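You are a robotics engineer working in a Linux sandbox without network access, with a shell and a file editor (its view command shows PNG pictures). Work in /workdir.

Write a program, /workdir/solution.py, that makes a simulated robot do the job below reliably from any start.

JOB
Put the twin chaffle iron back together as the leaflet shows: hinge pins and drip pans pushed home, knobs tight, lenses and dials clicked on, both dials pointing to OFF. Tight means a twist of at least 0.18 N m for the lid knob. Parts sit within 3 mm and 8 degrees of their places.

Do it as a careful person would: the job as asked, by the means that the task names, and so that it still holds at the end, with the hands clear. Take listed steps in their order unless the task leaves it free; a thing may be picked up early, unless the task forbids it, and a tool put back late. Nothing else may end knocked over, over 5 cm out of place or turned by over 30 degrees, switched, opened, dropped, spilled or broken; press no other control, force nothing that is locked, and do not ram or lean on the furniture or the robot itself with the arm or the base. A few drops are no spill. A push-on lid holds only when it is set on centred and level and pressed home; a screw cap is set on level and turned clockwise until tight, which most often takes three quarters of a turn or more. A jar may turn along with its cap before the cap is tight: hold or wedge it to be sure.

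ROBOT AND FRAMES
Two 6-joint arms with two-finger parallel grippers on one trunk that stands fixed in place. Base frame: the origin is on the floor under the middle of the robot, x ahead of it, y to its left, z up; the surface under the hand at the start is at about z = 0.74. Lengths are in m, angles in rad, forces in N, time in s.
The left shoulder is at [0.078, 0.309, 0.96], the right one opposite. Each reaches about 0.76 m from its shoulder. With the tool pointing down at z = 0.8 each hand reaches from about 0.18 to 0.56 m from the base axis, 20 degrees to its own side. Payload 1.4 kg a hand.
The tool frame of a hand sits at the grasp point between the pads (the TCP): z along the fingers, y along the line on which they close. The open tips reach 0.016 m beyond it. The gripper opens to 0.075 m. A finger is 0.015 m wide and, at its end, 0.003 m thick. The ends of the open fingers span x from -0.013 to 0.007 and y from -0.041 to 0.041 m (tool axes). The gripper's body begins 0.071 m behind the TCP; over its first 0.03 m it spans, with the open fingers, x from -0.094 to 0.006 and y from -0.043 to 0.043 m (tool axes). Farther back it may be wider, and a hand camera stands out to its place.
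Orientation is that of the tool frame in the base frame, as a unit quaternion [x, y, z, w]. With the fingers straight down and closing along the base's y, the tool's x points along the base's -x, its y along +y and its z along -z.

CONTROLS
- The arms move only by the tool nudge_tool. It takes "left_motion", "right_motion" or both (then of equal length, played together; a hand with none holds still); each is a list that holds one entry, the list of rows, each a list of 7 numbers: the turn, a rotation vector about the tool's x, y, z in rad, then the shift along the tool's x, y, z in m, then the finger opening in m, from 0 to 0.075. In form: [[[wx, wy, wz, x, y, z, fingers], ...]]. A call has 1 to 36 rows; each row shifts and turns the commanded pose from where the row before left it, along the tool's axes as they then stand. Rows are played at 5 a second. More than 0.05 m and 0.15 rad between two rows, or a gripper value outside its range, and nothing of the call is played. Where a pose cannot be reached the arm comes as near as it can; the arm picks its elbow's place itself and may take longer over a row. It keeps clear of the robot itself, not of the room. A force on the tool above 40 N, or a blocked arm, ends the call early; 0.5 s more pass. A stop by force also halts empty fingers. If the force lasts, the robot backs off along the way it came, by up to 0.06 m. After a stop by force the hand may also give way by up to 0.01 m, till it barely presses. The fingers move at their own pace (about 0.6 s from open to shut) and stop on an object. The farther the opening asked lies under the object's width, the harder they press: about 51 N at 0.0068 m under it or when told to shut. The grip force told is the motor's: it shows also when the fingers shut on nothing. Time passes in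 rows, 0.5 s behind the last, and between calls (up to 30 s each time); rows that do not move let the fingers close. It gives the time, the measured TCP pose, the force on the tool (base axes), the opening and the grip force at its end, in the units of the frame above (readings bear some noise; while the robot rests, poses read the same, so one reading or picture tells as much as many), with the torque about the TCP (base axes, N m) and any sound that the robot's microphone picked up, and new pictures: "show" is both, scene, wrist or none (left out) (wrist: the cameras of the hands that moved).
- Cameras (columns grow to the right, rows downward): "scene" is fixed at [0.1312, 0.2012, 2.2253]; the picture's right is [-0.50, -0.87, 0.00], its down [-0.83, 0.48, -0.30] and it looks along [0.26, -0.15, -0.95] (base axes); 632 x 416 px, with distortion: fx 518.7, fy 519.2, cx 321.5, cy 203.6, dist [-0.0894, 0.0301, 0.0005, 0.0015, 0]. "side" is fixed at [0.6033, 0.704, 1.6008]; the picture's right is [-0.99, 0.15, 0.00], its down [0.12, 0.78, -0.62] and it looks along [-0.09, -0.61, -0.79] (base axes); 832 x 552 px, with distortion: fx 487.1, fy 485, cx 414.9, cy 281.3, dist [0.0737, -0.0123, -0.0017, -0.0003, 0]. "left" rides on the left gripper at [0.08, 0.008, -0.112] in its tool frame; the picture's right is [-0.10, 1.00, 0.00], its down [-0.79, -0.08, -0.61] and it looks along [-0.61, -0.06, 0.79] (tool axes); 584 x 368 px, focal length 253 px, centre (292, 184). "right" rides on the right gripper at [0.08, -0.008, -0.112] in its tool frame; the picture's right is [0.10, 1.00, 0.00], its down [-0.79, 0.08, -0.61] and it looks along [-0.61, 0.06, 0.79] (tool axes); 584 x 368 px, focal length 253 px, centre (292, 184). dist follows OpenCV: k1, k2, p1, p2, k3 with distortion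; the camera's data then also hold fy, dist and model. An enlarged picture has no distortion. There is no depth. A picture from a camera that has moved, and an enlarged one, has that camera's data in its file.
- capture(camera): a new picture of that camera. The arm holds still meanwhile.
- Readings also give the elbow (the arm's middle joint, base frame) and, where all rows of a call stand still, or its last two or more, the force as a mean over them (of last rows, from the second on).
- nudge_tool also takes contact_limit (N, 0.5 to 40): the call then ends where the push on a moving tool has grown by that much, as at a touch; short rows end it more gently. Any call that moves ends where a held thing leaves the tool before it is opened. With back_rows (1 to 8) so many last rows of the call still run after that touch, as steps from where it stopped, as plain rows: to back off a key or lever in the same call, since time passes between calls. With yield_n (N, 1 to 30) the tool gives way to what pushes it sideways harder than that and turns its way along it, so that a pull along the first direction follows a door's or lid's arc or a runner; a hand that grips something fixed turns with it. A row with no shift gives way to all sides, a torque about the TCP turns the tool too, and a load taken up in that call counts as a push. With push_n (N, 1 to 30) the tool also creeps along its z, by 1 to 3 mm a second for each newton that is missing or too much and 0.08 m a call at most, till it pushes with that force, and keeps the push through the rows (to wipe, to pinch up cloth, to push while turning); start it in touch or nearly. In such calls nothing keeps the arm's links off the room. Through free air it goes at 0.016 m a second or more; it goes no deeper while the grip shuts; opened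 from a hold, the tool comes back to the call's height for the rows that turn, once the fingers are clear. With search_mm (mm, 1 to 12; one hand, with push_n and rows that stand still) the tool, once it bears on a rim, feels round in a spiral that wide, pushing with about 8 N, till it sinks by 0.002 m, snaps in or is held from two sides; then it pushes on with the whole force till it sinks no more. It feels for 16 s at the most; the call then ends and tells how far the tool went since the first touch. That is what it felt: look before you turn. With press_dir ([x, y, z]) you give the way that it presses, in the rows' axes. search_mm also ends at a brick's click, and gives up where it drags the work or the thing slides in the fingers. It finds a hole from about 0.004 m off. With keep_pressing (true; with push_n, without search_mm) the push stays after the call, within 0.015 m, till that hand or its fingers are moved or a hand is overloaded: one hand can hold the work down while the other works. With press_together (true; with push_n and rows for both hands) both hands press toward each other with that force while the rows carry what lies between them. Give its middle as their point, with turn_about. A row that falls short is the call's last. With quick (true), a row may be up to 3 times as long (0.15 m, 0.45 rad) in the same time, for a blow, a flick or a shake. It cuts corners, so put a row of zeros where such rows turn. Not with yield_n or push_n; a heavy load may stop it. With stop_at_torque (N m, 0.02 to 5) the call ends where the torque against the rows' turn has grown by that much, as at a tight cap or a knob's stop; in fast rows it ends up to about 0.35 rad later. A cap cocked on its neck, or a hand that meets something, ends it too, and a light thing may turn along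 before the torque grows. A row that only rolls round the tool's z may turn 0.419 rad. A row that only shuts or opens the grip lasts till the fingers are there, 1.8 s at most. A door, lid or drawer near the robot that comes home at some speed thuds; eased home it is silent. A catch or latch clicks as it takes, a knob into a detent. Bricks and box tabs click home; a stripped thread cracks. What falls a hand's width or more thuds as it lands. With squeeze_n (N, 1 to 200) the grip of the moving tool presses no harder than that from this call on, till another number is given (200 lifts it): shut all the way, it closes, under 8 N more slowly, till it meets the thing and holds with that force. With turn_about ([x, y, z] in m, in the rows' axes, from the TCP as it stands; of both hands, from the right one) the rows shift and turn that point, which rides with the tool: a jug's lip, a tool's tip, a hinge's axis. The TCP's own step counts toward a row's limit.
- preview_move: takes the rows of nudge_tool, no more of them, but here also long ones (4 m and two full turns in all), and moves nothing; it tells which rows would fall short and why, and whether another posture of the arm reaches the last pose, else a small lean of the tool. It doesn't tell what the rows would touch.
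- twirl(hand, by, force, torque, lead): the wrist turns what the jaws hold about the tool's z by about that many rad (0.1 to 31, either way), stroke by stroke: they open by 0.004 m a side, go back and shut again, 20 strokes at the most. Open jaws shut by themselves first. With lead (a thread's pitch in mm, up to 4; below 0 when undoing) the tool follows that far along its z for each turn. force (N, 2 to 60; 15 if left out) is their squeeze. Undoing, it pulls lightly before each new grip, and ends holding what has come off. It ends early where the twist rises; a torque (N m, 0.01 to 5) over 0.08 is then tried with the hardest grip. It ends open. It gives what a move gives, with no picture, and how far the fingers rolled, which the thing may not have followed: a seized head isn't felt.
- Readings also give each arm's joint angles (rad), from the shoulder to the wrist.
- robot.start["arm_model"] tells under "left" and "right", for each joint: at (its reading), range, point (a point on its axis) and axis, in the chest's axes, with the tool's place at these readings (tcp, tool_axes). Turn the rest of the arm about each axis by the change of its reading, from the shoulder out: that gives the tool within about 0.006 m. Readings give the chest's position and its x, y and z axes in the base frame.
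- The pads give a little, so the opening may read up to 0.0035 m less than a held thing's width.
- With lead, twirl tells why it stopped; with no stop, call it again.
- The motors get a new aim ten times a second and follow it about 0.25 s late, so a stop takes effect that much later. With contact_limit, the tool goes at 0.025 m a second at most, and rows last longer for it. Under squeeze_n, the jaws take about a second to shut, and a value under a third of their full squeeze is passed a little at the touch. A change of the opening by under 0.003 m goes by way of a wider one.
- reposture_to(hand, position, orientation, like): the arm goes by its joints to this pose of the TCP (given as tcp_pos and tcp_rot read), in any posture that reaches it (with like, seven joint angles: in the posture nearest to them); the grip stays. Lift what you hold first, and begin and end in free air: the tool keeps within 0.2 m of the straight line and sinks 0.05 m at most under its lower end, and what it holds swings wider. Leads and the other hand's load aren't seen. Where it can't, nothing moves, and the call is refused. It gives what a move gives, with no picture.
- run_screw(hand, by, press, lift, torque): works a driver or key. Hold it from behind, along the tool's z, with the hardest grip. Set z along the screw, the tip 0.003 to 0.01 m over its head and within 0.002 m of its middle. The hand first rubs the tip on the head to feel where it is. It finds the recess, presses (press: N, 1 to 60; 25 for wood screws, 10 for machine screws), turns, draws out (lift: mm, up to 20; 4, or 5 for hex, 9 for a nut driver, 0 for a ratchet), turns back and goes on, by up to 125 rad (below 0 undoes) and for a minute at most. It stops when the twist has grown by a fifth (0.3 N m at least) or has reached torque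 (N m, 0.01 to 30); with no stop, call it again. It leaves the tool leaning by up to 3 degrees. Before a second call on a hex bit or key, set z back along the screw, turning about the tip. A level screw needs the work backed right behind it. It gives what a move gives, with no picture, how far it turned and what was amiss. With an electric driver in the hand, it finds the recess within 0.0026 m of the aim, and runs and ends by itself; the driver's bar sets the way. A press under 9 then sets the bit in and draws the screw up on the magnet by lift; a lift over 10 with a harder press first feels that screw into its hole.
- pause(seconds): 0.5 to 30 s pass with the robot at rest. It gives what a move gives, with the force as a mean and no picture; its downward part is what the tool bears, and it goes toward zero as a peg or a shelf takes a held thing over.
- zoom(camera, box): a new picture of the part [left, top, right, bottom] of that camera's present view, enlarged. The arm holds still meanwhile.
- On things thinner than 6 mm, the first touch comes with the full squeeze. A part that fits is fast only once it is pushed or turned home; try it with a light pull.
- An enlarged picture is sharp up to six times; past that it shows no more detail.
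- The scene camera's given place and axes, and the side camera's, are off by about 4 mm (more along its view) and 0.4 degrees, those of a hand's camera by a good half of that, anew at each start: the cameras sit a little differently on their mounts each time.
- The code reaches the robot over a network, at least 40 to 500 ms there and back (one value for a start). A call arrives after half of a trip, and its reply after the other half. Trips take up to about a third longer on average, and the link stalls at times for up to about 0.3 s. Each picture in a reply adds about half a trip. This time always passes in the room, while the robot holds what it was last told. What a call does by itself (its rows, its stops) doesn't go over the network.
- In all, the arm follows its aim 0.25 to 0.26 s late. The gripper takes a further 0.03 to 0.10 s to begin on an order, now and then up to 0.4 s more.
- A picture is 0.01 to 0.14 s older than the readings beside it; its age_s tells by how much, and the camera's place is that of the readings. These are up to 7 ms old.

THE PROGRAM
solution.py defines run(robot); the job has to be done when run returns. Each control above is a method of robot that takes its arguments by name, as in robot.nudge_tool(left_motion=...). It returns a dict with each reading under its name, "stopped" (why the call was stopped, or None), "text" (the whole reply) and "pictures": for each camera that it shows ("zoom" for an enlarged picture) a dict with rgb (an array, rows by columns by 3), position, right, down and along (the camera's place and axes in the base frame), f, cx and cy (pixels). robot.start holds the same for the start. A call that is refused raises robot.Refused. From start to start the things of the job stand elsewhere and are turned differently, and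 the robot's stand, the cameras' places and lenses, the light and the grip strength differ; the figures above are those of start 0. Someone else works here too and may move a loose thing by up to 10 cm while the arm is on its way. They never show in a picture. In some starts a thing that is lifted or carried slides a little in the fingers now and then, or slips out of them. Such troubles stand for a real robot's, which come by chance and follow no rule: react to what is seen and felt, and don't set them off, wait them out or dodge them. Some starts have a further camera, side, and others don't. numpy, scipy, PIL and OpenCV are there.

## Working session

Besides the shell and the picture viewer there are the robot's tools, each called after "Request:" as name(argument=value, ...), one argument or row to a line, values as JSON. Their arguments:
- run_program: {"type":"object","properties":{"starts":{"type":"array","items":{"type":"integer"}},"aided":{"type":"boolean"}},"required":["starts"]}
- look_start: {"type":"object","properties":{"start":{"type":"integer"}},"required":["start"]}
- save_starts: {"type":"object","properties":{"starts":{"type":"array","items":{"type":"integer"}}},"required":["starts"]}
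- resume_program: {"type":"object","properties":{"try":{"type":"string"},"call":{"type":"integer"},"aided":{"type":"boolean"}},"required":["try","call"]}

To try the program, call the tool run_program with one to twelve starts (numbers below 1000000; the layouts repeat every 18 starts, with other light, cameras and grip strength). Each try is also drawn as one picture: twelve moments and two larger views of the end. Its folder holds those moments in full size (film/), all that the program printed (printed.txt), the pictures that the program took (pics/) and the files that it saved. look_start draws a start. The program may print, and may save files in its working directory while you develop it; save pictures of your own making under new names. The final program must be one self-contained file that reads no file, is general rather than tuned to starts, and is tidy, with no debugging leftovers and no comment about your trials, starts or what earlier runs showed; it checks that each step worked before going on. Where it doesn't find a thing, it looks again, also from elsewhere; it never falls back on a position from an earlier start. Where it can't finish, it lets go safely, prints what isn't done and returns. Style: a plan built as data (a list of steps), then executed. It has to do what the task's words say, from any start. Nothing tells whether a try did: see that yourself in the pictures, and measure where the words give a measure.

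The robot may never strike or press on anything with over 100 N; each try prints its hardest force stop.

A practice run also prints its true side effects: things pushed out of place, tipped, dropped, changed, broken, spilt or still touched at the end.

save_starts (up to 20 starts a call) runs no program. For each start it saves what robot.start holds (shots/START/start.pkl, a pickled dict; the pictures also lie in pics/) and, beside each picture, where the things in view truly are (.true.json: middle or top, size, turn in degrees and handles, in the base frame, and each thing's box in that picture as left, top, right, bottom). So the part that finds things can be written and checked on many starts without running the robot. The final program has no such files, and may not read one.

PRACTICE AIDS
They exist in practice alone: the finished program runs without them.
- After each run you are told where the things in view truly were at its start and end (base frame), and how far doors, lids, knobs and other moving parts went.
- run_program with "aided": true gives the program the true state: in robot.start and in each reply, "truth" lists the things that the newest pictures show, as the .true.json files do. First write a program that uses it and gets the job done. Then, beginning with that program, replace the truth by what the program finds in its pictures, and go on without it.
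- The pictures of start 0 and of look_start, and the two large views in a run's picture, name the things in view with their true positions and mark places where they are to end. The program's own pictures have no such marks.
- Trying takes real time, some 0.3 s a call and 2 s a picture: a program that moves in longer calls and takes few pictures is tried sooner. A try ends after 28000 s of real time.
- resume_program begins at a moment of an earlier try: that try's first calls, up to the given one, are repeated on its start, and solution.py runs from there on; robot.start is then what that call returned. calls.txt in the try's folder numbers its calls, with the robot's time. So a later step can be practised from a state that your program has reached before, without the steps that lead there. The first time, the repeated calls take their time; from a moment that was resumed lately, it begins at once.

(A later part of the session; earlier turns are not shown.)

```bash
cd /workdir; cat src/g_find.py src/h_world.py
```

```text
# ---------------------------------------------------------------- finding things by colour and outline

class Colours:
    """For each pixel of a view, the odds that it shows each paint, judged against the table's colour."""
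    PAINTS = {"table": ((0, 0, -0.25), (0.045, 0.055, 0.4)), "black": ((-0.11, -0.19, -1.2), (0.1, 0.11, 0.38)),
              "steel": ((-0.115, -0.175, -0.25), (0.05, 0.06, 0.35)), "white": ((-0.1, -0.115, 0.27), (0.05, 0.06, 0.22)),
              "copper": ((0.43, 0.5, -0.7), (0.17, 0.17, 0.45)), "amber": ((0.6, 1.1, -0.6), (0.2, 0.35, 0.45)),
              "teal": ((-0.95, -0.15, -0.5), (0.3, 0.12, 0.4)), "yellow": ((0.1, 1.0, -0.3), (0.11, 0.35, 0.4))}
    LOOKS_LIKE = {"black": ("steel", 0.75), "white": ("steel", 0.75), "steel": ("white", 0.9), "amber": ("copper", 0.7),
                  "copper": ("amber", 0.7)}

    def __init__(self, view, reference):
        self.view = view
        small = self.features(cv2.resize(view.rgb, tuple(view.size // 2), interpolation=cv2.INTER_AREA)) - reference
        odds = {name: np.exp(-0.5 * (((small - np.float32(mean)) / np.float32(sd)) ** 2).sum(2)) * float(0.01 / np.prod(sd)) ** 0.3
                for name, (mean, sd) in self.PAINTS.items()}
        total = sum(odds.values()) + 0.002
        odds.update({name: odds[name] + share * odds[other] for name, (other, share) in self.LOOKS_LIKE.items()})
        self.odds = {name: (value / total).astype(np.float32) for name, value in odds.items()}

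    @staticmethod
    def features(rgb):
        mix = np.array([[1, -1, 0], [0, 1, -1], [1 / 3, 1 / 3, 1 / 3]], np.float32)
        return cv2.transform(np.log(rgb.astype(np.float32) + 4), mix)

    def rule_out(self, mask):
        """Nothing more is to be found in these pixels, and a thing may lie next to them."""
        mask = cv2.resize(mask, tuple(self.view.size // 2), interpolation=cv2.INTER_NEAREST) > 0
        for name, odds in self.odds.items():
            odds[mask] = 0.7 if name == "table" else 0.0

    def at(self, colour, points):
        pixels = (self.view.project(points)[0] / 2 - 0.25).astype(np.float32)
        return cv2.remap(self.odds[colour], pixels, None, cv2.INTER_LINEAR)

    def rate(self, shape, poses):
        """How well a shape's spots and its surroundings agree with the picture, at each of the poses."""
        odds = {colour: self.at(colour, apply(poses, points)) for colour, points in shape.spots.items()}
        return (0.3 + 0.7 * odds.pop("table").mean(1)) * np.hstack(list(odds.values())).mean(1)

    def best_place(self, kind, height):
        """The upright pose at this height where the kind's spots agree best, and how well."""
        random = np.random.default_rng(0)
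        colour, spots = next(iter(kind.shape.spots.items()))
        seeds = np.argwhere(cv2.blur(self.odds[colour], (3, 3)) > 0.5)[:, ::-1]
        if not len(seeds):
            return np.eye(4), 0.0
        seeds = self.view.on_plane(seeds[random.integers(len(seeds), size=9000)] * 2 + 0.5, height + spots[0, 2])
        yaws = random.uniform(-math.pi, math.pi, len(seeds))
        draws = np.c_[seeds[:, :2] - apply(turn(2, yaws), spots[:1])[:, 0, :2], yaws]
        scatter = np.r_[[max(3 * MM, 0.08 * kind.shape.radius)] * 2, 10 * DEG]
        for keep in (240, 120, 60, 30, 15, 8, 1):
            scores = self.rate(kind.shape, flat_pose(draws[:, 0], draws[:, 1], height, draws[:, 2]))
            best, scatter = draws[np.argsort(-scores)[:keep]], 0.8 * scatter
            draws = np.vstack([best, np.resize(best, (1500, 3)) + scatter * random.normal(size=(1500, 3))])
        return flat_pose(best[0, 0], best[0, 1], height, best[0, 2]), scores.max()

    def largest(self, colour):
        """The outline, on the table, of the largest patch of this paint."""
        mask = cv2.morphologyEx((cv2.blur(self.odds[colour], (3, 3)) > 0.5).astype(np.uint8), cv2.MORPH_OPEN, np.ones((3, 3)))
        outlines = cv2.findContours(mask, cv2.RETR_EXTERNAL, cv2.CHAIN_APPROX_SIMPLE)[0]
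        if not outlines:
            return np.zeros((0, 2))
        return self.view.on_plane(cv2.convexHull(max(outlines, key=cv2.contourArea))[:, 0] * 2 + 0.5, TABLE)[:, :2]


def pointing(views, pose):
    """A dial's pose turned so that its y axis runs along the red pointer; None if that does not show."""
    angles = np.arange(0, 360, 2) * DEG
    strokes = apply(pose @ turn(2, angles), mesh([0], np.linspace(5, 12, 8), [17.7]) * MM)
    redness = 0
    for view in views:
        pixels = view.project(strokes)[0]
        if view.inside(pixels).all():
            red = Colours.features(cv2.remap(view.rgb, pixels.astype(np.float32), None, cv2.INTER_LINEAR))[..., 0].mean(1)
            redness = redness + red - np.median(red)
    if np.max(redness) < 0.07:
        return None
    weight = np.maximum(redness - 0.5 * redness.max(), 0) * (np.abs(wrap(angles - angles[redness.argmax()])) < 30 * DEG)
    return pose @ turn(2, np.angle(weight @ np.exp(1j * angles)))


# ---------------------------------------------------------------- what lies where

@dataclass(eq=False)
class Thing:
    """The base or a part. Once it has a step, it has been put on the base and moves with it."""
    kind: Kind
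    pose: np.ndarray
    step: object = None

    @property
    def solid(self):
        return self.kind.shape, self.pose


def level(pose, height=TABLE):
    return flat_pose(pose[0, 3], pose[1, 3], height, yaw_of(pose))


def zoom_box(view, pixels, most):
    """The least box of the picture's own shape that holds the pixels, enlarging by so much at most."""
    half = view.size / 2 * np.clip((np.ptp(pixels, axis=0) / view.size).max(), 1 / most, 1)
    middle = np.clip((pixels.min(0) + pixels.max(0)) / 2, half, view.size - half)
    return [int(round(v)) for v in (*(middle - half), *(middle + half))]


class World:
    """The table and the things on it, as the scene camera and the hands have seen them."""
    SOUGHT = (TEAL, YELLOW, LOWER, UPPER, RING, PAN, KNOB, DIAL, LENS, PIN)

    def __init__(self, robot):
        self.robot, self.things, self.fixed = robot, [], []
        self.base = self.eye = self.map = self.top = None

    def solids(self, *but):
        return self.fixed + [thing.solid for thing in self.things if thing not in but]

    def loose(self, kind):
        return [thing for thing in self.things if thing.kind is kind and thing.step is None]

    def move_base(self, pose):
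        change = pose @ inverse(self.base.pose)
        for thing in self.things:
            if thing is self.base or thing.step:
                thing.pose = change @ thing.pose

    def gaps(self, poses, balls, solids, far=0.03):
        """For each pose, the least gap between the balls that ride with it and the table or these solids."""
        points = apply(poses, balls[:, :3]).reshape(-1, 3)
        radii = np.tile(balls[:, 3], len(poses))
        gaps = np.minimum(points[:, 2] - TABLE - radii, far)
        for shape, pose in solids:
            corners = apply(pose, shape.hull)
            outside = np.maximum(corners.min(0) - points, points - corners.max(0)).max(1)
            near = np.flatnonzero(outside - radii < gaps)
            gaps[near] = np.minimum(gaps[near], shape.distance(apply(inverse(pose), points[near])) - radii[near])
        return gaps.reshape(len(poses), len(balls)).min(1, initial=far)

    def overview(self):
        """Enlarged scene pictures that cover the arms' reach at about 1 mm a pixel."""
        wide = View(self.robot.capture(camera="scene")["pictures"]["scene"], self.eye)
        places = mesh(np.arange(0.13, 0.9, 0.02), np.arange(-0.74, 0.75, 0.02), [TABLE])
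        pixels, depth = wide.project(places[np.hypot(places[:, 0], np.abs(places[:, 1]) - 0.3) < 0.9])
        pixels, times = pixels[wide.inside(pixels)], np.clip(np.median(depth) / wide.focal / MM, 1, 6)
        size, boxes = 0.92 * wide.size / times, []
        rows = np.linspace(pixels[:, 1].min(), pixels[:, 1].max(), math.ceil(np.ptp(pixels[:, 1]) / size[1]) + 1)
        for top, bottom in zip(rows, rows[1:]):
            strip = pixels[(pixels[:, 1] >= top) & (pixels[:, 1] <= bottom), 0]
            columns = np.linspace(strip.min(), strip.max(), math.ceil(np.ptp(strip) / size[0]) + 1)
            boxes += [zoom_box(wide, np.array([[left, top], [right, bottom]]), times) for left, right in zip(columns, columns[1:])]
        return [View(self.robot.zoom(camera="scene", box=box)["pictures"]["zoom"], wide.pose) for box in boxes]

    def colours_on_table(self, view):
        """The colours of a view from above, with all ruled out but the table top; notes its outline and the leaflet."""
        middle = view.project(mesh(np.linspace(0.3, 0.7, 60), np.linspace(-0.45, 0.45, 120), [TABLE]))[0].astype(int)
        colours = Colours(view, np.median(Colours.features(view.rgb[None, middle[:, 1], middle[:, 0]])[0], 0))
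        self.top = colours.largest("table")
        if len(self.top) < 3:
            raise Setback("the table is not in view")
        colours.rule_out(255 - self.table_mask(view))
        paper = colours.largest("white")
        if len(paper) and np.ptp(paper[:, 1]) > 0.2:
            left, right = (paper[np.argmax(paper @ (-1, 0.5 * side))] for side in (1, -1))
            self.fixed = [(leaflet_shape(np.linalg.norm(left - right) / MM),
                           flat_pose(*(left + right) / 2, TABLE, math.atan2(right[0] - left[0], left[1] - right[1])))]
        colours.rule_out(view.covered(self.fixed, 4))
        return colours

    def table_mask(self, view):
        places = view.on_plane(mesh(*(np.arange(2, n, 4) for n in view.size)), TABLE)
        faces = ConvexHull(self.top).equations
        inside = ((places[:, :2] @ faces[:, :2].T + faces[:, 2]).max(1) < 0).reshape((view.size + 1) // 4).T
        return cv2.resize(inside.astype(np.uint8) * 255, tuple(view.size), interpolation=cv2.INTER_NEAREST)

    def find(self, kind, colours, others, doubt=0.0):
        """The pose of the likeliest thing of this kind that stands on the table in a view, or None."""
        view = colours.view
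        for _ in range(3):
            pose, score = colours.best_place(kind, TABLE)
            if score < 0.45:
                break
            cover = spread((3, 3, 0.1), (0.05, 0.05, 0.3 / max(kind.shape.radius, 0.05))) + doubt
            fits = [fit_pose([view], kind.shape, pose @ turn(2, flip), cover, others) for flip in (0, math.pi)[:1 + (kind is BASE)]]
            fit = max(fits, key=lambda fit: fit.seen)
            pose = pointing([view], fit.pose) if kind is DIAL else fit.pose
            colours.rule_out(view.covered([(kind.shape, fit.pose)], 3))
            if pose is not None and fit.seen * score > 0.2:
                return level(pose)
        return None

    def chart(self):
        """The first look: takes the scene camera's height from the base's size, finds the parts and maps the table."""
        views = self.overview()
        view = TableMap(views).view
        rough = self.find(BASE, self.colours_on_table(view), [])
        if rough is None:
            raise Setback("the base is not in view")
        seen = fit_pose(views, BASE.shape, rough, spread((4, 4, 8), (0.01, 0.01, 0.5))).pose
        self.eye = shift(0, 0, TABLE - seen[2, 3]) @ views[0].pose
        for view in views:
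            view.pose = self.eye
        self.map = TableMap(views)
        self.survey(self.map.view)
        view = self.map.view
        self.map.learn((self.table_mask(view) & ~view.covered(self.solids(), 3)).T > 0)

    def survey(self, view=None):
        """Finds the base and all loose parts anew."""
        view = view or TableMap(self.overview()).view
        colours = self.colours_on_table(view)
        placed = [thing for thing in self.things if thing.step]
        pose = self.find(BASE, colours, [])
        if pose is None:
            raise Setback("the base is not in view")
        self.base = self.base or Thing(BASE, pose)
        self.things = [self.base, *placed]
        self.move_base(pose)
        colours.rule_out(view.covered(self.solids(), 3))
        for kind in self.SOUGHT:
            for _ in range(self.missing(kind)):
                pose = self.find(kind, colours, self.solids())
                if pose is not None:
                    self.things.append(Thing(kind, pose))

    def missing(self, kind):
        return sum(step.kind is kind for step in PLAN) - sum(thing.kind is kind for thing in self.things)
```

```bash
cd /workdir; cat src/i_hand.py src/j_planner.py; cat dev/tools.py dev/sh0.py dev/common.py dev/p1.py dev/e7.py dev/e8.py
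```

```text
# ---------------------------------------------------------------- an arm with its camera, among the things

def raised(pose, height):
    return shift(0, 0, height) @ pose


def backed(tools, distance):
    """Tool poses drawn back upward in the plane of their fingers."""
    out = tools.copy()
    out[..., :3, 3] += distance * unit(UP - tools[..., :3, 1] * tools[..., 2:3, 1])
    return out


class Hand(Arm):
    """Travels clear of the things, looks at them, and keeps track of the part that it holds."""
    MOUNTS = {1: (-0.4966, -0.5477, 1.6011), -1: (-0.5332, -0.4838, 1.4148)}
    FINGERS_BOX = [146, 110, 438, 294]

    def __init__(self, robot, name, world):
        super().__init__(robot, name)
        self.world, self.load, self.held, self.table_colour = world, None, None, None
        self.mount = twisted(shift(0.0796, 0.0078 * self.side, -0.1118), np.r_[0, 0, 0, self.MOUNTS[self.side]])
        self.rest = shift(shoulder(self.side)) @ turn(2, 1.3 * self.side) @ shift(0.22, 0, 0.04) @ POINTING_DOWN

    def read(self, reply):
        super().read(reply)
        if getattr(self, "load", None):
            self.load.pose = self.pose @ self.held

    @property
    def solid(self):
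        return hand_shape(min(self.width, WIDE)), self.pose

    def balls(self, opening):
        balls = hand_balls(opening)
        if self.load:
            corners = apply(self.held, self.load.kind.shape.hull)
            balls = np.vstack([balls, np.c_[corners, np.full(len(corners), 3 * MM)]])
        return balls

    def travel(self, goal, opening=None, margin=0.012):
        """Goes to a pose, up at first and down at last, and no higher than it takes to clear all things."""
        balls = self.balls(max(self.width, opening or 0))
        start, end = self.calibration.true_joints(np.array([self.pose, goal]))
        count = 2 + math.ceil(np.abs(end - start) @ (0.5, 0.4, 0.3, 0.15, 0.12, 0.08) / 0.025)
        foot, seat = self.calibration.ends()
        path = np.array([foot @ chain(self.side, start + (end - start) * share)[0] @ seat
                         for share in 0.5 - 0.5 * np.cos(np.linspace(0, math.pi, count))])
        lifts, solids = np.zeros(count), self.world.solids(self.load)
        for _ in range(30):
            poses = path.copy()
            poses[:, 2, 3] += lifts
            close = self.world.gaps(poses, balls, solids) < margin
            if not close.any():
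                break
            lifts += 0.008 * close
            lifts = np.minimum(np.maximum.accumulate(lifts), np.maximum.accumulate(lifts[::-1])[::-1])
        else:
            raise Setback("there is no free way")
        path[:, 2, 3] += np.max([np.pad(lifts, 2, "edge")[i:i + count] for i in range(5)], axis=0)
        self.follow([*self.steps(self.pose, path[0]), *path, *self.steps(path[-1], goal)], opening=opening)

    @staticmethod
    def steps(start, end, length=0.015):
        twist = twist_between(start, end)
        return line(start, end, 1 + int(max(np.linalg.norm(twist[:3]), 0.15 * np.linalg.norm(twist[3:])) / length))

    def glide(self, goal, length=0.012, **options):
        return self.follow(self.steps(self.pose, goal, length), **options)

    def settle(self, goal, point=(0, 0, 0.016), within=0.5 * MM):
        """Glides to a pose and corrects until this point of the tool reads as being there."""
        for _ in range(4):
            self.glide(goal)
            if np.linalg.norm(apply(goal, point) - apply(self.pose, point)) < within:
                break

    def grip(self, opening, **options):
        return self.play([self.aim], opening, **options)

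    def park(self):
        if np.linalg.norm(self.pose[:3, 3] - self.rest[:3, 3]) > 0.05:
            self.travel(self.rest, margin=0.025)

    def doubt(self, point):
        """The covariance of the hand's pose, as a twist about this point."""
        pose, slope = self.calibration.tool(self.joints, self.way)
        return carried(slope @ self.calibration.cover @ slope.T, pose[:3, 3], point)

    def look(self):
        """Takes a picture; the table's speckles in it correct the arm's calibration."""
        view = View(self.robot.capture(camera=self.name)["pictures"][self.name], self.pose @ self.mount)
        eye = view.pose[:3, 3]
        bare = ~view.covered([self.solid, *self.world.solids()], 5)
        fit = self.world.map.locate(view, 4 * self.doubt(eye) + spread(1, 0.3), bare)
        if fit:
            seen = fit.pose @ inverse(self.mount)
            cover = carried(fit.cover + spread(0.3, 0.08), eye, seen[:3, 3])
            self.calibration.update(self.joints, self.way, seen, np.linalg.inv(cover))
            bare &= self.world.table_mask(view)
            self.table_colour = np.median(Colours.features(view.rgb[None, bare > 0][:, ::5])[0], 0)
            self.read(self.reply)
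        view.pose, view.located = self.pose @ self.mount, bool(fit)
        return view

    def zoom(self, view, points, most=4):
        box = zoom_box(view, np.clip(view.project(points)[0], 0, view.size), most)
        return View(self.robot.zoom(camera=self.name, box=box)["pictures"]["zoom"], view.pose)

    def get_bearings(self):
        """Measures the camera's mount on the fingers, then the arm's errors from a few poses over the table."""
        for i, (reach, swing, heading, tilt) in enumerate(((0.33, 0, 0, 0), (0.42, -0.4, 0.4, 15), (0.45, 0.2, -0.7, 30),
                                                           (0.36, -0.3, -1.3, 0), (0.48, -0.1, -0.1, 25))):
            place = shoulder(self.side) + reach * np.array([math.cos(swing), self.side * math.sin(swing), 0])
            self.travel(shift(*place[:2], TABLE + 0.15) @ hand_turn(heading * self.side, tilt * DEG), WIDE, 0.029)
            if i == 0:
                view = View(self.robot.zoom(camera=self.name, box=self.FINGERS_BOX)["pictures"]["zoom"], self.mount)
                fit = fit_pose([view], hand_shape(WIDE), np.eye(4), spread((1.5, 1.5, 4), 0.25, self.mount))
                self.mount = inverse(fit.pose) @ self.mount if fit.seen > 0.3 else self.mount
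            self.look()

    def see(self, thing, views, shift_mm, turn_deg, search=True):
        """Fits a thing that does not move with the hand; the result holds in the hand's present reckoning."""
        cover = spread(shift_mm, turn_deg) + self.doubt(thing.pose[:3, 3])
        return fit_pose(views, thing.kind.shape, thing.pose, cover, [self.solid, *self.world.solids(thing)], search)

    def shows(self, view, thing, pose):
        """How well the thing's colours show at this pose; None if too little of it is in view."""
        colours, odds, total = Colours(view, self.table_colour), [], 0
        for colour, spots in thing.kind.shape.spots.items():
            if colour != "table":
                points, total = apply(pose, spots), total + len(spots)
                free = view.inside(view.project(points)[0], 2)
                for shape, place in (self.solid, *self.world.solids(thing)):
                    free &= ~shape.hides(apply(inverse(place), points), apply(inverse(place), view.pose[:3, 3]))
                odds += list(colours.at(colour, points[None])[0, free])
        return np.mean(odds) if len(odds) > 0.3 * total else None


# ---------------------------------------------------------------- choosing hands, grips and stopovers

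PLAY = 6 * MM


@dataclass
class Move:
    """One carry: a hand takes a thing by one of its grips to the stopover or, with none, to its seat."""
    cost: float
    hand: Hand
    thing: Thing
    grip: int
    stopover: np.ndarray = None


def seatings(step):
    """Poses in the base's frame at which a part may be let go, each with a cost."""
    rolls = {0: 0, 60: 1, -60: 1, 30: 4, -30: 4, 15: 4, -15: 4, 45: 4, -45: 4} if step.kind is PIN else {0: 0}
    shorts = (0, 8, 16, 22) if step.finish == "shove" else (0,)
    return [(shift(-step.way * short * MM) @ step.seat @ shift(0, 0, 8 * MM) @ turn(0, roll * DEG) @ shift(0, 0, -8 * MM),
             cost + short / 8) for roll, cost in rolls.items() for short in shorts]


class Planner:
    def __init__(self, world, hands):
        self.world, self.hands = world, hands

    @staticmethod
    def reach_costs(hand, tools):
        room = np.minimum(hand.calibration.room(tools), hand.calibration.room(backed(tools, 0.02)) + 0.03)
        return np.where(room > 0.05, (0.14 / np.maximum(room, 0.05)) ** 2, np.inf)

    def costs(self, hand, tools, openings, solids, costs=0.0):
        """The cost of each tool pose for being near a joint's end or a thing; infinite if it cannot be taken."""
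        costs = costs + self.reach_costs(hand, tools)
        for opening in np.unique(openings):
            pick = np.flatnonzero(np.isfinite(costs) & (openings == opening))
            gaps = self.world.gaps(tools[pick], hand_balls(min(opening, WIDE)), solids, 5 * MM) / MM
            costs[pick] += np.where(gaps > 0.6, 3 / np.maximum(gaps, 0.6) - 0.6, np.inf)
        return costs

    def take_costs(self, hand, thing, pose, costs=0.0):
        grips = thing.kind.grips
        return self.costs(hand, pose @ grips.poses, grips.widths + 2 * PLAY, self.world.solids(thing), costs + grips.costs)

    def seat_costs(self, hand, thing, step, seats, grips, widths):
        """Costs of putting a thing on each of these seats with the grip of the same rank, over the whole way in."""
        base, solids = self.world.base.pose, self.world.solids(thing)
        entries = step.seat[:3, 3] - step.way * (step.entry + 4) * MM
        starts = seats.copy()
        starts[:, :3, 3] += np.outer((entries - seats[:, :3, 3]) @ step.way, step.way)
        costs = 0.5 * self.costs(hand, base @ starts @ grips, widths, solids)
        if step.finish == "screw":
            costs += self.reach_costs(hand, base @ seats @ turn(2, -40 * DEG) @ grips)
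        return self.costs(hand, base @ seats @ grips, widths + PLAY, solids, costs)

    def best_seat_costs(self, hand, thing, step):
        """For each grip of a thing, the cost of its best way into the seat."""
        grips = thing.kind.grips
        costs = np.min([cost + self.seat_costs(hand, thing, step, np.tile(seat, (len(grips.poses), 1, 1)), grips.poses, grips.widths)
                        for seat, cost in seatings(step)], axis=0)
        return costs if thing.kind.repeat else np.tile(costs.reshape(len(ANY), -1).min(0), len(ANY))

    def best_seat(self, hand, step):
        """The best seat for the part as the hand now holds it, or None."""
        yaws = [0] if step.kind.repeat else np.arange(0, 360, 5) * DEG
        seats, costs = map(np.array, zip(*[(seat @ turn(2, yaw), cost) for seat, cost in seatings(step) for yaw in yaws]))
        costs = costs + self.seat_costs(hand, hand.load, step, seats, inverse(hand.held), np.full(len(seats), hand.width))
        return seats[costs.argmin()] if np.isfinite(costs.min()) else None

    def stopovers(self, thing):
        """Poses on the table where the thing would stand well clear of the edge and of all else."""
        x, y, yaw = mesh(np.arange(0.2, 0.66, 0.02), np.arange(-0.6, 0.61, 0.025), np.arange(0, 360, 20) * DEG).T
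        poses = flat_pose(x, y, TABLE, yaw)[::1 if thing.kind.repeat else 18]
        corners = thing.kind.shape.hull[:, :2]
        corners = np.vstack([corners[ConvexHull(corners).vertices], [0, 0]])
        free = np.zeros((500, 800), np.uint8)
        cv2.fillConvexPoly(free, ((self.world.top + (0, 0.8)) / (2 * MM))[:, ::-1].astype(np.int32), 1)
        for shape, pose in self.world.solids(thing):
            cv2.fillConvexPoly(free, cv2.convexHull(((apply(pose, shape.hull)[:, 1::-1] + (0.8, 0)) / (2 * MM)).astype(np.int32)), 0)
        room = cv2.distanceTransform(free, cv2.DIST_L2, 3) * 2 * MM
        outline = np.vstack([corners, 0.5 * (corners + np.roll(corners, 1, 0)), 0.5 * corners])
        cells = ((apply(poses, np.c_[outline, np.zeros(len(outline))])[..., :2] + (0, 0.8)) / (2 * MM)).astype(int)
        poses = poses[room[cells[..., 0], cells[..., 1]].min(1) > 0.014]
        return poses[np.random.default_rng(0).permutation(len(poses))[:700]]

    def via_stopover(self, thing, takes, gives):
        """The best first carry to a stopover, given each hand's costs for taking and for seating by each grip."""
        poses, grips = self.stopovers(thing), thing.kind.grips

        def quick(table):
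            """For each stopover, the cost by reach alone."""
            best = np.full(len(poses), np.inf)
            for hand, costs in table.items():
                few = np.flatnonzero(np.isfinite(costs))
                few = few[::len(few) // 45 + 1]
                if len(few):
                    best = np.minimum(best, (costs[few] + self.reach_costs(hand, poses[:, None] @ grips.poses[few])).min(1))
            return best

        way = 6 * np.linalg.norm(poses[:, :3, 3] - thing.pose[:3, 3], axis=1)
        bounds, moves = quick(takes) + np.minimum(quick(gives), 50 + 50 * poses[:, 0, 3]) + way, []
        for i in np.argsort(bounds)[:40]:
            if np.isinf(bounds[i]) or sum(move.cost < 50 for move in moves) > 8:
                break
            onward = min(self.take_costs(hand, thing, poses[i], costs).min() for hand, costs in gives.items())
            for hand, costs in takes.items():
                costs = self.take_costs(hand, thing, poses[i], costs - grips.costs)
                moves.append(Move(8 + costs.min() + min(onward, 50 + 50 * poses[i, 0, 3]) + way[i], hand, thing, costs.argmin(), poses[i]))
        return moves

    def best_move(self, step, things):
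        """The next carry that brings one of the things toward the step's seat, or None if none can be gripped."""
        seat, moves, tables = (self.world.base.pose @ step.seat)[:3, 3], [], {}
        for thing in things:
            takes = {hand: self.take_costs(hand, thing, thing.pose) for hand in self.hands}
            gives = tables[things[0]][1] if tables else {hand: self.best_seat_costs(hand, thing, step) for hand in self.hands}
            tables[thing] = takes, gives
            way = 10 * np.linalg.norm(thing.pose[:3, 3] - seat)
            moves += [Move((takes[hand] + gives[hand]).min() + way, hand, thing, (takes[hand] + gives[hand]).argmin())
                      for hand in self.hands]
        if min(move.cost for move in moves) > 16:
            for thing in things:
                for move in self.via_stopover(thing, *tables[thing]):
                    move.cost += 10 * np.linalg.norm(move.stopover[:3, 3] - seat)
                    moves.append(move)
        best = min(moves, key=lambda move: move.cost)
        return best if np.isfinite(best.cost) else None
KINDS={'twin chaffle iron base':BASE,'heating ring':RING,'lower waffle plate':LOWER,'upper waffle plate':UPPER,'teal iron lid':TEAL,'yellow iron lid':YELLOW,'hinge pin':PIN,'drip pan':PAN,'lid knob':KNOB,'heat dial':DIAL,'lamp lens':LENS}
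OFF={LOWER:18,UPPER:-10,TEAL:-13.5,YELLOW:-13.5}
def tpose(t):
    return flat_pose(t['centre'][0],t['centre'][1],t['centre'][2]-t['size'][2]/2 if abs(t['centre'][2]-t['size'][2]/2-0.74)>0.002 else 0.74,t['yaw']*DEG)@shift(0,OFF.get(KINDS[t['name']],0)*MM,0)
def overlay(view,items,scale=1,gamma=0.55,crop=None,others=()):
    im=(255*(view.rgb/255.)**gamma).astype(np.uint8)
    if scale!=1: im=cv2.resize(im,None,fx=scale,fy=scale,interpolation=cv2.INTER_CUBIC)
    allp=[]
    for sh,po in items:
        e=EdgeSet(view,sh,po,[i for i in items if i[1] is not po]+list(others))
        for p,a in zip(e.pixels,e.along):
            p=(p+0.5)*scale-0.5; allp.append(p)
            cv2.line(im,tuple(np.round((p-a*1.0)*16).astype(int)),tuple(np.round((p+a*1.0)*16).astype(int)),(255,0,0),1,cv2.LINE_AA,4)
    if crop and allp:
        c=(np.min(allp,0)+np.max(allp,0))/2; h=crop//2
        x=int(np.clip(c[0]-h,0,max(0,im.shape[1]-crop))); y=int(np.clip(c[1]-h,0,max(0,im.shape[0]-crop))); im=im[y:y+crop,x:x+crop]
    return im
import sys,glob,os
os.environ['OMP_NUM_THREADS']='1'; os.environ['OPENBLAS_NUM_THREADS']='1'
exec(compile(''.join(open(f).read() for f in sorted(glob.glob('/workdir/src/[a-y]_*.py'))),'/workdir/solution.py','exec'))
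import pickle,time
from PIL import Image
np.set_printoptions(precision=3,suppress=True,linewidth=170)
exec(open('/workdir/dev/tools.py').read())
import pickle, json, numpy as np, cv2, glob
from PIL import Image
def load_start(s):
    return pickle.load(open(f'/workdir/shots/{s}/start.pkl','rb'))
def truth(s):
    out=[]
    for c in ['scene','side','left','right']:
        try: t=json.load(open(f'/workdir/shots/{s}/pics/000_{c}.true.json'))['things']
        except Exception: continue
        for a in t:
            if not any(b['name']==a['name'] and b['centre']==a['centre'] for b in out): out.append(a)
    return out
def project(p,P):
    P=np.asarray(P,float)-np.asarray(p['position'])
    x=P@np.asarray(p['right']); y=P@np.asarray(p['down']); z=P@np.asarray(p['along'])
    x=x/z;y=y/z
    if 'dist' in p:
        k1,k2,p1,p2,k3=p['dist']; r2=x*x+y*y
        g=1+k1*r2+k2*r2*r2+k3*r2**3
        x,y=x*g+2*p1*x*y+p2*(r2+2*x*x), y*g+p1*(r2+2*y*y)+2*p2*x*y
    return np.stack([p['f']*x+p['cx'],p.get('fy',p['f'])*y+p['cy']],-1)
def rectify(p,z,x0,x1,y0,y1,res):
    xs=np.arange(x1,x0,-res); ys=np.arange(y1,y0,-res)
    X,Y=np.meshgrid(xs,ys,indexing='ij')
    uv=project(p,np.stack([X,Y,np.full_like(X,z)],-1)).astype(np.float32)
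    return cv2.remap(p['rgb'],uv[...,0]-0.5,uv[...,1]-0.5,cv2.INTER_CUBIC)
def loadpic(path):
    p=json.load(open(path.replace('.png','.json')))
    p={k:(np.array(v) if isinstance(v,list) else v) for k,v in p.items()}
    p['rgb']=np.array(Image.open(path).convert('RGB'))
    return p
def sheet(ims,cols,path,scale=1.0,gamma=1.0):
    ims=[cv2.resize(i,None,fx=scale,fy=scale,interpolation=cv2.INTER_AREA) if scale!=1 else i for i in ims]
    H=max(i.shape[0] for i in ims); W=max(i.shape[1] for i in ims)
    rows=(len(ims)+cols-1)//cols
    o=np.zeros((rows*H,cols*W,3),np.uint8)
    for k,i in enumerate(ims):
        if i.ndim==2: i=np.dstack([i]*3)
        o[k//cols*H:k//cols*H+i.shape[0],k%cols*W:k%cols*W+i.shape[1]]=i
    if gamma!=1: o=(255*(o/255.)**gamma).astype(np.uint8)
    Image.fromarray(o).save(path)
from sh0 import *
from common import truth
class FakeRobot: pass
def setup(s):
    R=FakeRobot(); R.start=pickle.load(open(f'/workdir/shots/{s}/start.pkl','rb'))
    W=World(None); T=truth(s)
    W.things=[Thing(KINDS[t['name']],level(tpose(t))) for t in T]; W.base=W.things[0]
    if s<9:
        L,top,lp=pickle.load(open(f'/tmp/w{s+18}.pkl','rb')); K={k.name:k for k in KINDS.values()}
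        off=W.base.pose@inverse(L[0][1])
        W.things=[Thing(K[n],off@p) for n,p in L]; W.base=W.things[0]; W.top=top+off[:2,3]; W.fixed=[(leaflet_shape(420),off@lp)]
    else:
        P=np.array([t.pose[:2,3] for t in W.things]); x0=P[:,0].min()-0.035; W.top=np.array([(x0,-0.6),(x0+0.7,-0.6),(x0+0.7,0.6),(x0,0.6)]); W.fixed=[(leaflet_shape(420),flat_pose(x0+0.5,W.base.pose[1,3],TABLE,0))]
    return W,[Hand(R,n,W) for n in ('left','right')]
def describe(g):
    return '%d'%round(math.degrees(math.acos(-g[2,2])))
if __name__=='__main__':
  for s in map(int,sys.argv[1:]):
    W,H=setup(s); P=Planner(W,H); out=[]; t0=time.time()
    for st in PLAN:
        o=st.kind.name.split()[-1 if st.kind not in (LOWER,UPPER) else 0][:4]+':'
        th=W.loose(st.kind)
        if not th: continue
        for hop in range(4):
            m=P.best_move(st,th)
            if m is None: o+='NONE'+str([(t.pose[:2,3].round(2).tolist(),round(yaw_of(t.pose)/DEG)) for t in th]); m=Move(0,H[0],th[0],0); break
            o+=f"{m.hand.name[0]}{describe(st.kind.grips.poses[m.grip])}/{m.cost:.0f}"
            if m.stopover is None: break
            o+='>'; m.thing.pose=m.stopover
        m.thing.pose=W.base.pose@st.seat; m.thing.step=st; out.append(o)
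    print(s,' '.join(out),'t=%.0f'%(time.time()-t0),flush=True)
def run(robot):
    W=World(robot); H=[Hand(robot,n,W) for n in ('left','right')]
    for h in H:
        h.fall_in_step(solve_joints(h.side,h.rest))
    W.chart()
    h=H[0]; h.get_bearings()
    g=grips(((-74,-58,38),26,[90],0,0)).poses[6]
    h.travel(raised(W.base.pose@g,0.05),0.04)
    for up in (0.05,0.02):
        h.glide(raised(W.base.pose@g,up))
        v=h.look(); f=h.see(W.base,[v],(3,3,0.1),(0.05,0.05,1)); log('base',f.seen,mmv(twist_between(W.base.pose,f.pose)))
        cv2.imwrite(f'b{up}.png',overlay(v,[(BASE.shape,f.pose),h.solid],2)[...,::-1])
        if f.seen<0.35:
            h.park(); W.survey(); h.travel(raised(W.base.pose@g,up),0.04); v=h.look(); f=h.see(W.base,[v],(3,3,0.1),(0.05,0.05,1)); log('base',f.seen)
        W.move_base(f.pose)
    h.settle(W.base.pose@g); h.grip(0.0); log(h.reply['text'])
    P=h.pose
    for d in (0.02,0.04,0.06,0.09,0.12):
        h.follow(h.steps(h.pose,shift(-d,0,0)@P,0.006),[np.zeros(6)]*99)
    h.follow([h.pose],[np.zeros(6)]); h.grip(0.04); h.glide(raised(h.pose,0.05)); h.park()
def run(robot):
    A=Arm(robot,'left')
    np.set_printoptions(precision=1,suppress=True,linewidth=200)
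    q=solve_joints(1,shift(0.52,0.08,0.88)@hand_turn(-0.2,20*DEG))
    A.fall_in_step(q)
    def tau():
        r=robot.pause(seconds=3); p,pts,ax=chain(1,A.joints); q0=A.joints.copy(); A.read(r)
        W=np.r_[r['left_mean force'],r['left_moment']]
        return -(jacobian(pts,ax,p[:3,3]).T@W/STIFFNESS*1e3), (A.joints-q0)*1e3
    for j in (0,2):
        e=np.eye(6)[j]
        for rep,(n,kw) in enumerate([(1,{}),(3,{}),(6,{}),(1,{}),(3,{}),(6,{}),(1,{'quick':True}),(1,{'quick':True}),(1,{'quick':True})]):
            A.play([q-e*0.04]*3+[q+e*(-0.04+0.06*(i+1)/n) for i in range(n)]+[q+e*0.02],**kw); lag=(A.aim-A.joints)*1e3; t,c=tau()
            log(j,n,kw,'lag',lag,'tau/K',t,'diff',lag-t,'cart',(chain(1,A.aim)[0]-chain(1,A.joints+t*1e-3)[0])[:3,3]*1e3,'creep',np.abs(c).max().round(1))
```

View /workdir/start0/pics/000_scene.png

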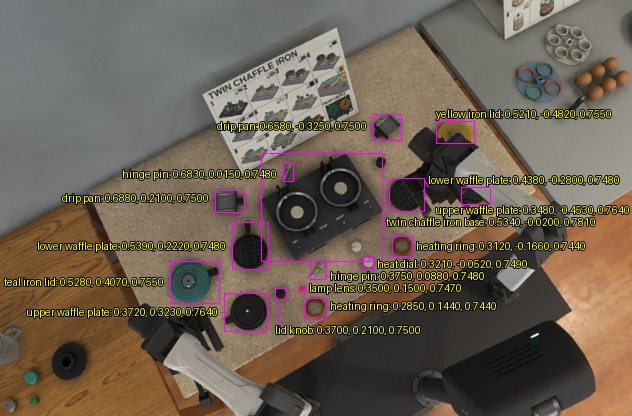

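View /workdir/start0/pics/000_side.png

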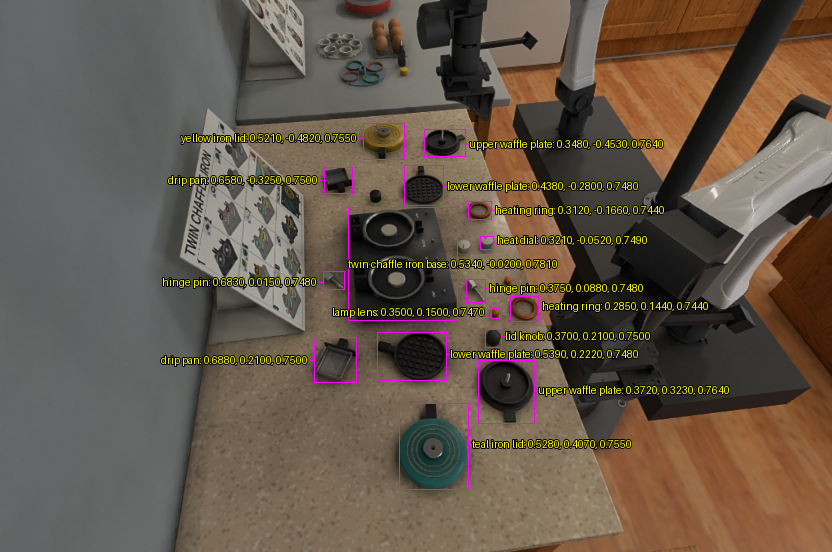

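```bash
cd /workdir; ls pics runs /tmp/*.png /tmp/*.pkl 2>/dev/null | head -120; ls runs/001*; cat shots/0/pics/000_scene.true.json | head -60
```

```text
/tmp/a.png
/tmp/b.png
/tmp/dims1.pkl
/tmp/lay0.png
/tmp/lay1.png
/tmp/leaf.png
/tmp/loc_004_start0.pkl
/tmp/loc_004_start4.pkl
/tmp/m0.png
/tmp/m1.png
/tmp/m2.png
/tmp/mos_004_start0.png
/tmp/mos_004_start4.png
/tmp/r0.png
/tmp/r1.png
/tmp/w18.pkl
/tmp/w19.pkl
/tmp/w20.pkl
/tmp/w21.pkl
/tmp/w22.pkl
/tmp/w23.pkl
/tmp/w24.pkl
/tmp/w25.pkl
/tmp/w26.pkl

pics:

runs:
002_start0
003_start0
004_start0
004_start4
005_start0
005_start1
005_start2
005_start3
006_start0
006_start1
006_start2
007_start18
007_start19
007_start20
007_start21
007_start22
007_start23
007_start24
007_start25
007_start26
008_start0
008_start11
008_start12
009_start0
009_start11
010_start2
011_start0
012_start2
013_start2
{"time_s": 0.0, "things": [{"name": "twin chaffle iron base", "centre": [0.534, -0.02, 0.781], "size": [0.296, 0.212, 0.082], "yaw": -90.0, "tilt": 0, "foot_top_z": [0.74, 0.822], "box": [261, 153, 382, 261]}, {"name": "heating ring", "centre": [0.285, 0.144, 0.744], "size": [0.058, 0.058, 0.009], "yaw": 142.0, "tilt": 0, "foot_top_z": [0.74, 0.749], "box": [305, 298, 326, 319]}, {"name": "lower waffle plate", "centre": [0.539, 0.222, 0.748], "size": [0.104, 0.14, 0.017], "yaw": 67.0, "tilt": 0, "foot_top_z": [0.74, 0.757], "box": [232, 222, 268, 269]}, {"name": "upper waffle plate", "centre": [0.372, 0.323, 0.764], "size": [0.104, 0.124, 0.048], "yaw": -7.0, "tilt": 0, "foot_top_z": [0.74, 0.788], "box": [224, 293, 267, 331]}, {"name": "teal iron lid", "centre": [0.528, 0.407, 0.755], "size": [0.118, 0.145, 0.031], "yaw": 173.0, "tilt": 0, "foot_top_z": [0.74, 0.771], "box": [170, 261, 219, 303]}, {"name": "hinge pin", "centre": [0.375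, 0.088, 0.748], "size": [0.062, 0.018, 0.016], "yaw": 110.0, "tilt": 0, "foot_top_z": [0.74, 0.756], "box": [310, 261, 326, 279]}, {"name": "drip pan", "centre": [0.688, 0.21, 0.75], "size": [0.066, 0.084, 0.02], "yaw": -26.0, "tilt": 0, "foot_top_z": [0.74, 0.76], "box": [215, 190, 244, 212]}, {"name": "heating ring", "centre": [0.312, -0.166, 0.744], "size": [0.058, 0.058, 0.009], "yaw": 93.0, "tilt": 0, "foot_top_z": [0.74, 0.749], "box": [392, 236, 412, 256]}, {"name": "lower waffle plate", "centre": [0.438, -0.28, 0.748], "size": [0.104, 0.14, 0.017], "yaw": -4.0, "tilt": 0, "foot_top_z": [0.74, 0.757], "box": [389, 178, 424, 211]}, {"name": "upper waffle plate", "centre": [0.348, -0.453, 0.764], "size": [0.104, 0.124, 0.048], "yaw": 109.0, "tilt": 0, "foot_top_z": [0.74, 0.788], "box": [461, 187, 490, 204]}, {"name": "yellow iron lid", "centre": [0.521, -0.482, 0.755], "size": [0.118, 0.145, 0.031], "yaw": -10.0, "tilt": 0, "foot_top_z": [0.74, 0.771], "box": [436, 121, 474, 143]}, {"name": "hinge pin", "centre": [0.683, 0.015, 0.748], "size": [0.062, 0.018, 0.016], "yaw": 127.0, "tilt": 0, "foot_top_z": [0.74, 0.756], "box": [283, 162, 293, 181]}, {"name": "drip pan", "centre": [0.658, -0.325, 0.75], "size": [0.066, 0.084, 0.02], "yaw": -169.0, "tilt": 0, "foot_top_z": [0.74, 0.76], "box": [373, 114, 401, 140]}, {"name": "lid knob", "centre": [0.37, 0.21, 0.75], "size": [0.03, 0.03, 0.02], "yaw": 142.0, "tilt": 0, "foot_top_z": [0.74, 0.76], "box": [275, 288, 286, 299]}, {"name": "heat dial", "centre": [0.321, -0.052, 0.749], "size": [0.03, 0.03, 0.018], "yaw": -154.0, "tilt": 0, "foot_top_z": [0.74, 0.758], "box": [363, 257, 373, 269]}, {"name": "lamp lens", "centre": [0.35, 0.15, 0.747], "size": [0.016, 0.016, 0.014], "yaw": -93.0, "tilt": 0, "foot_top_z": [0.74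, 0.754], "box": [299, 286, 305, 292]}]}ls: cannot access 'runs/001*': No such file or directory
```

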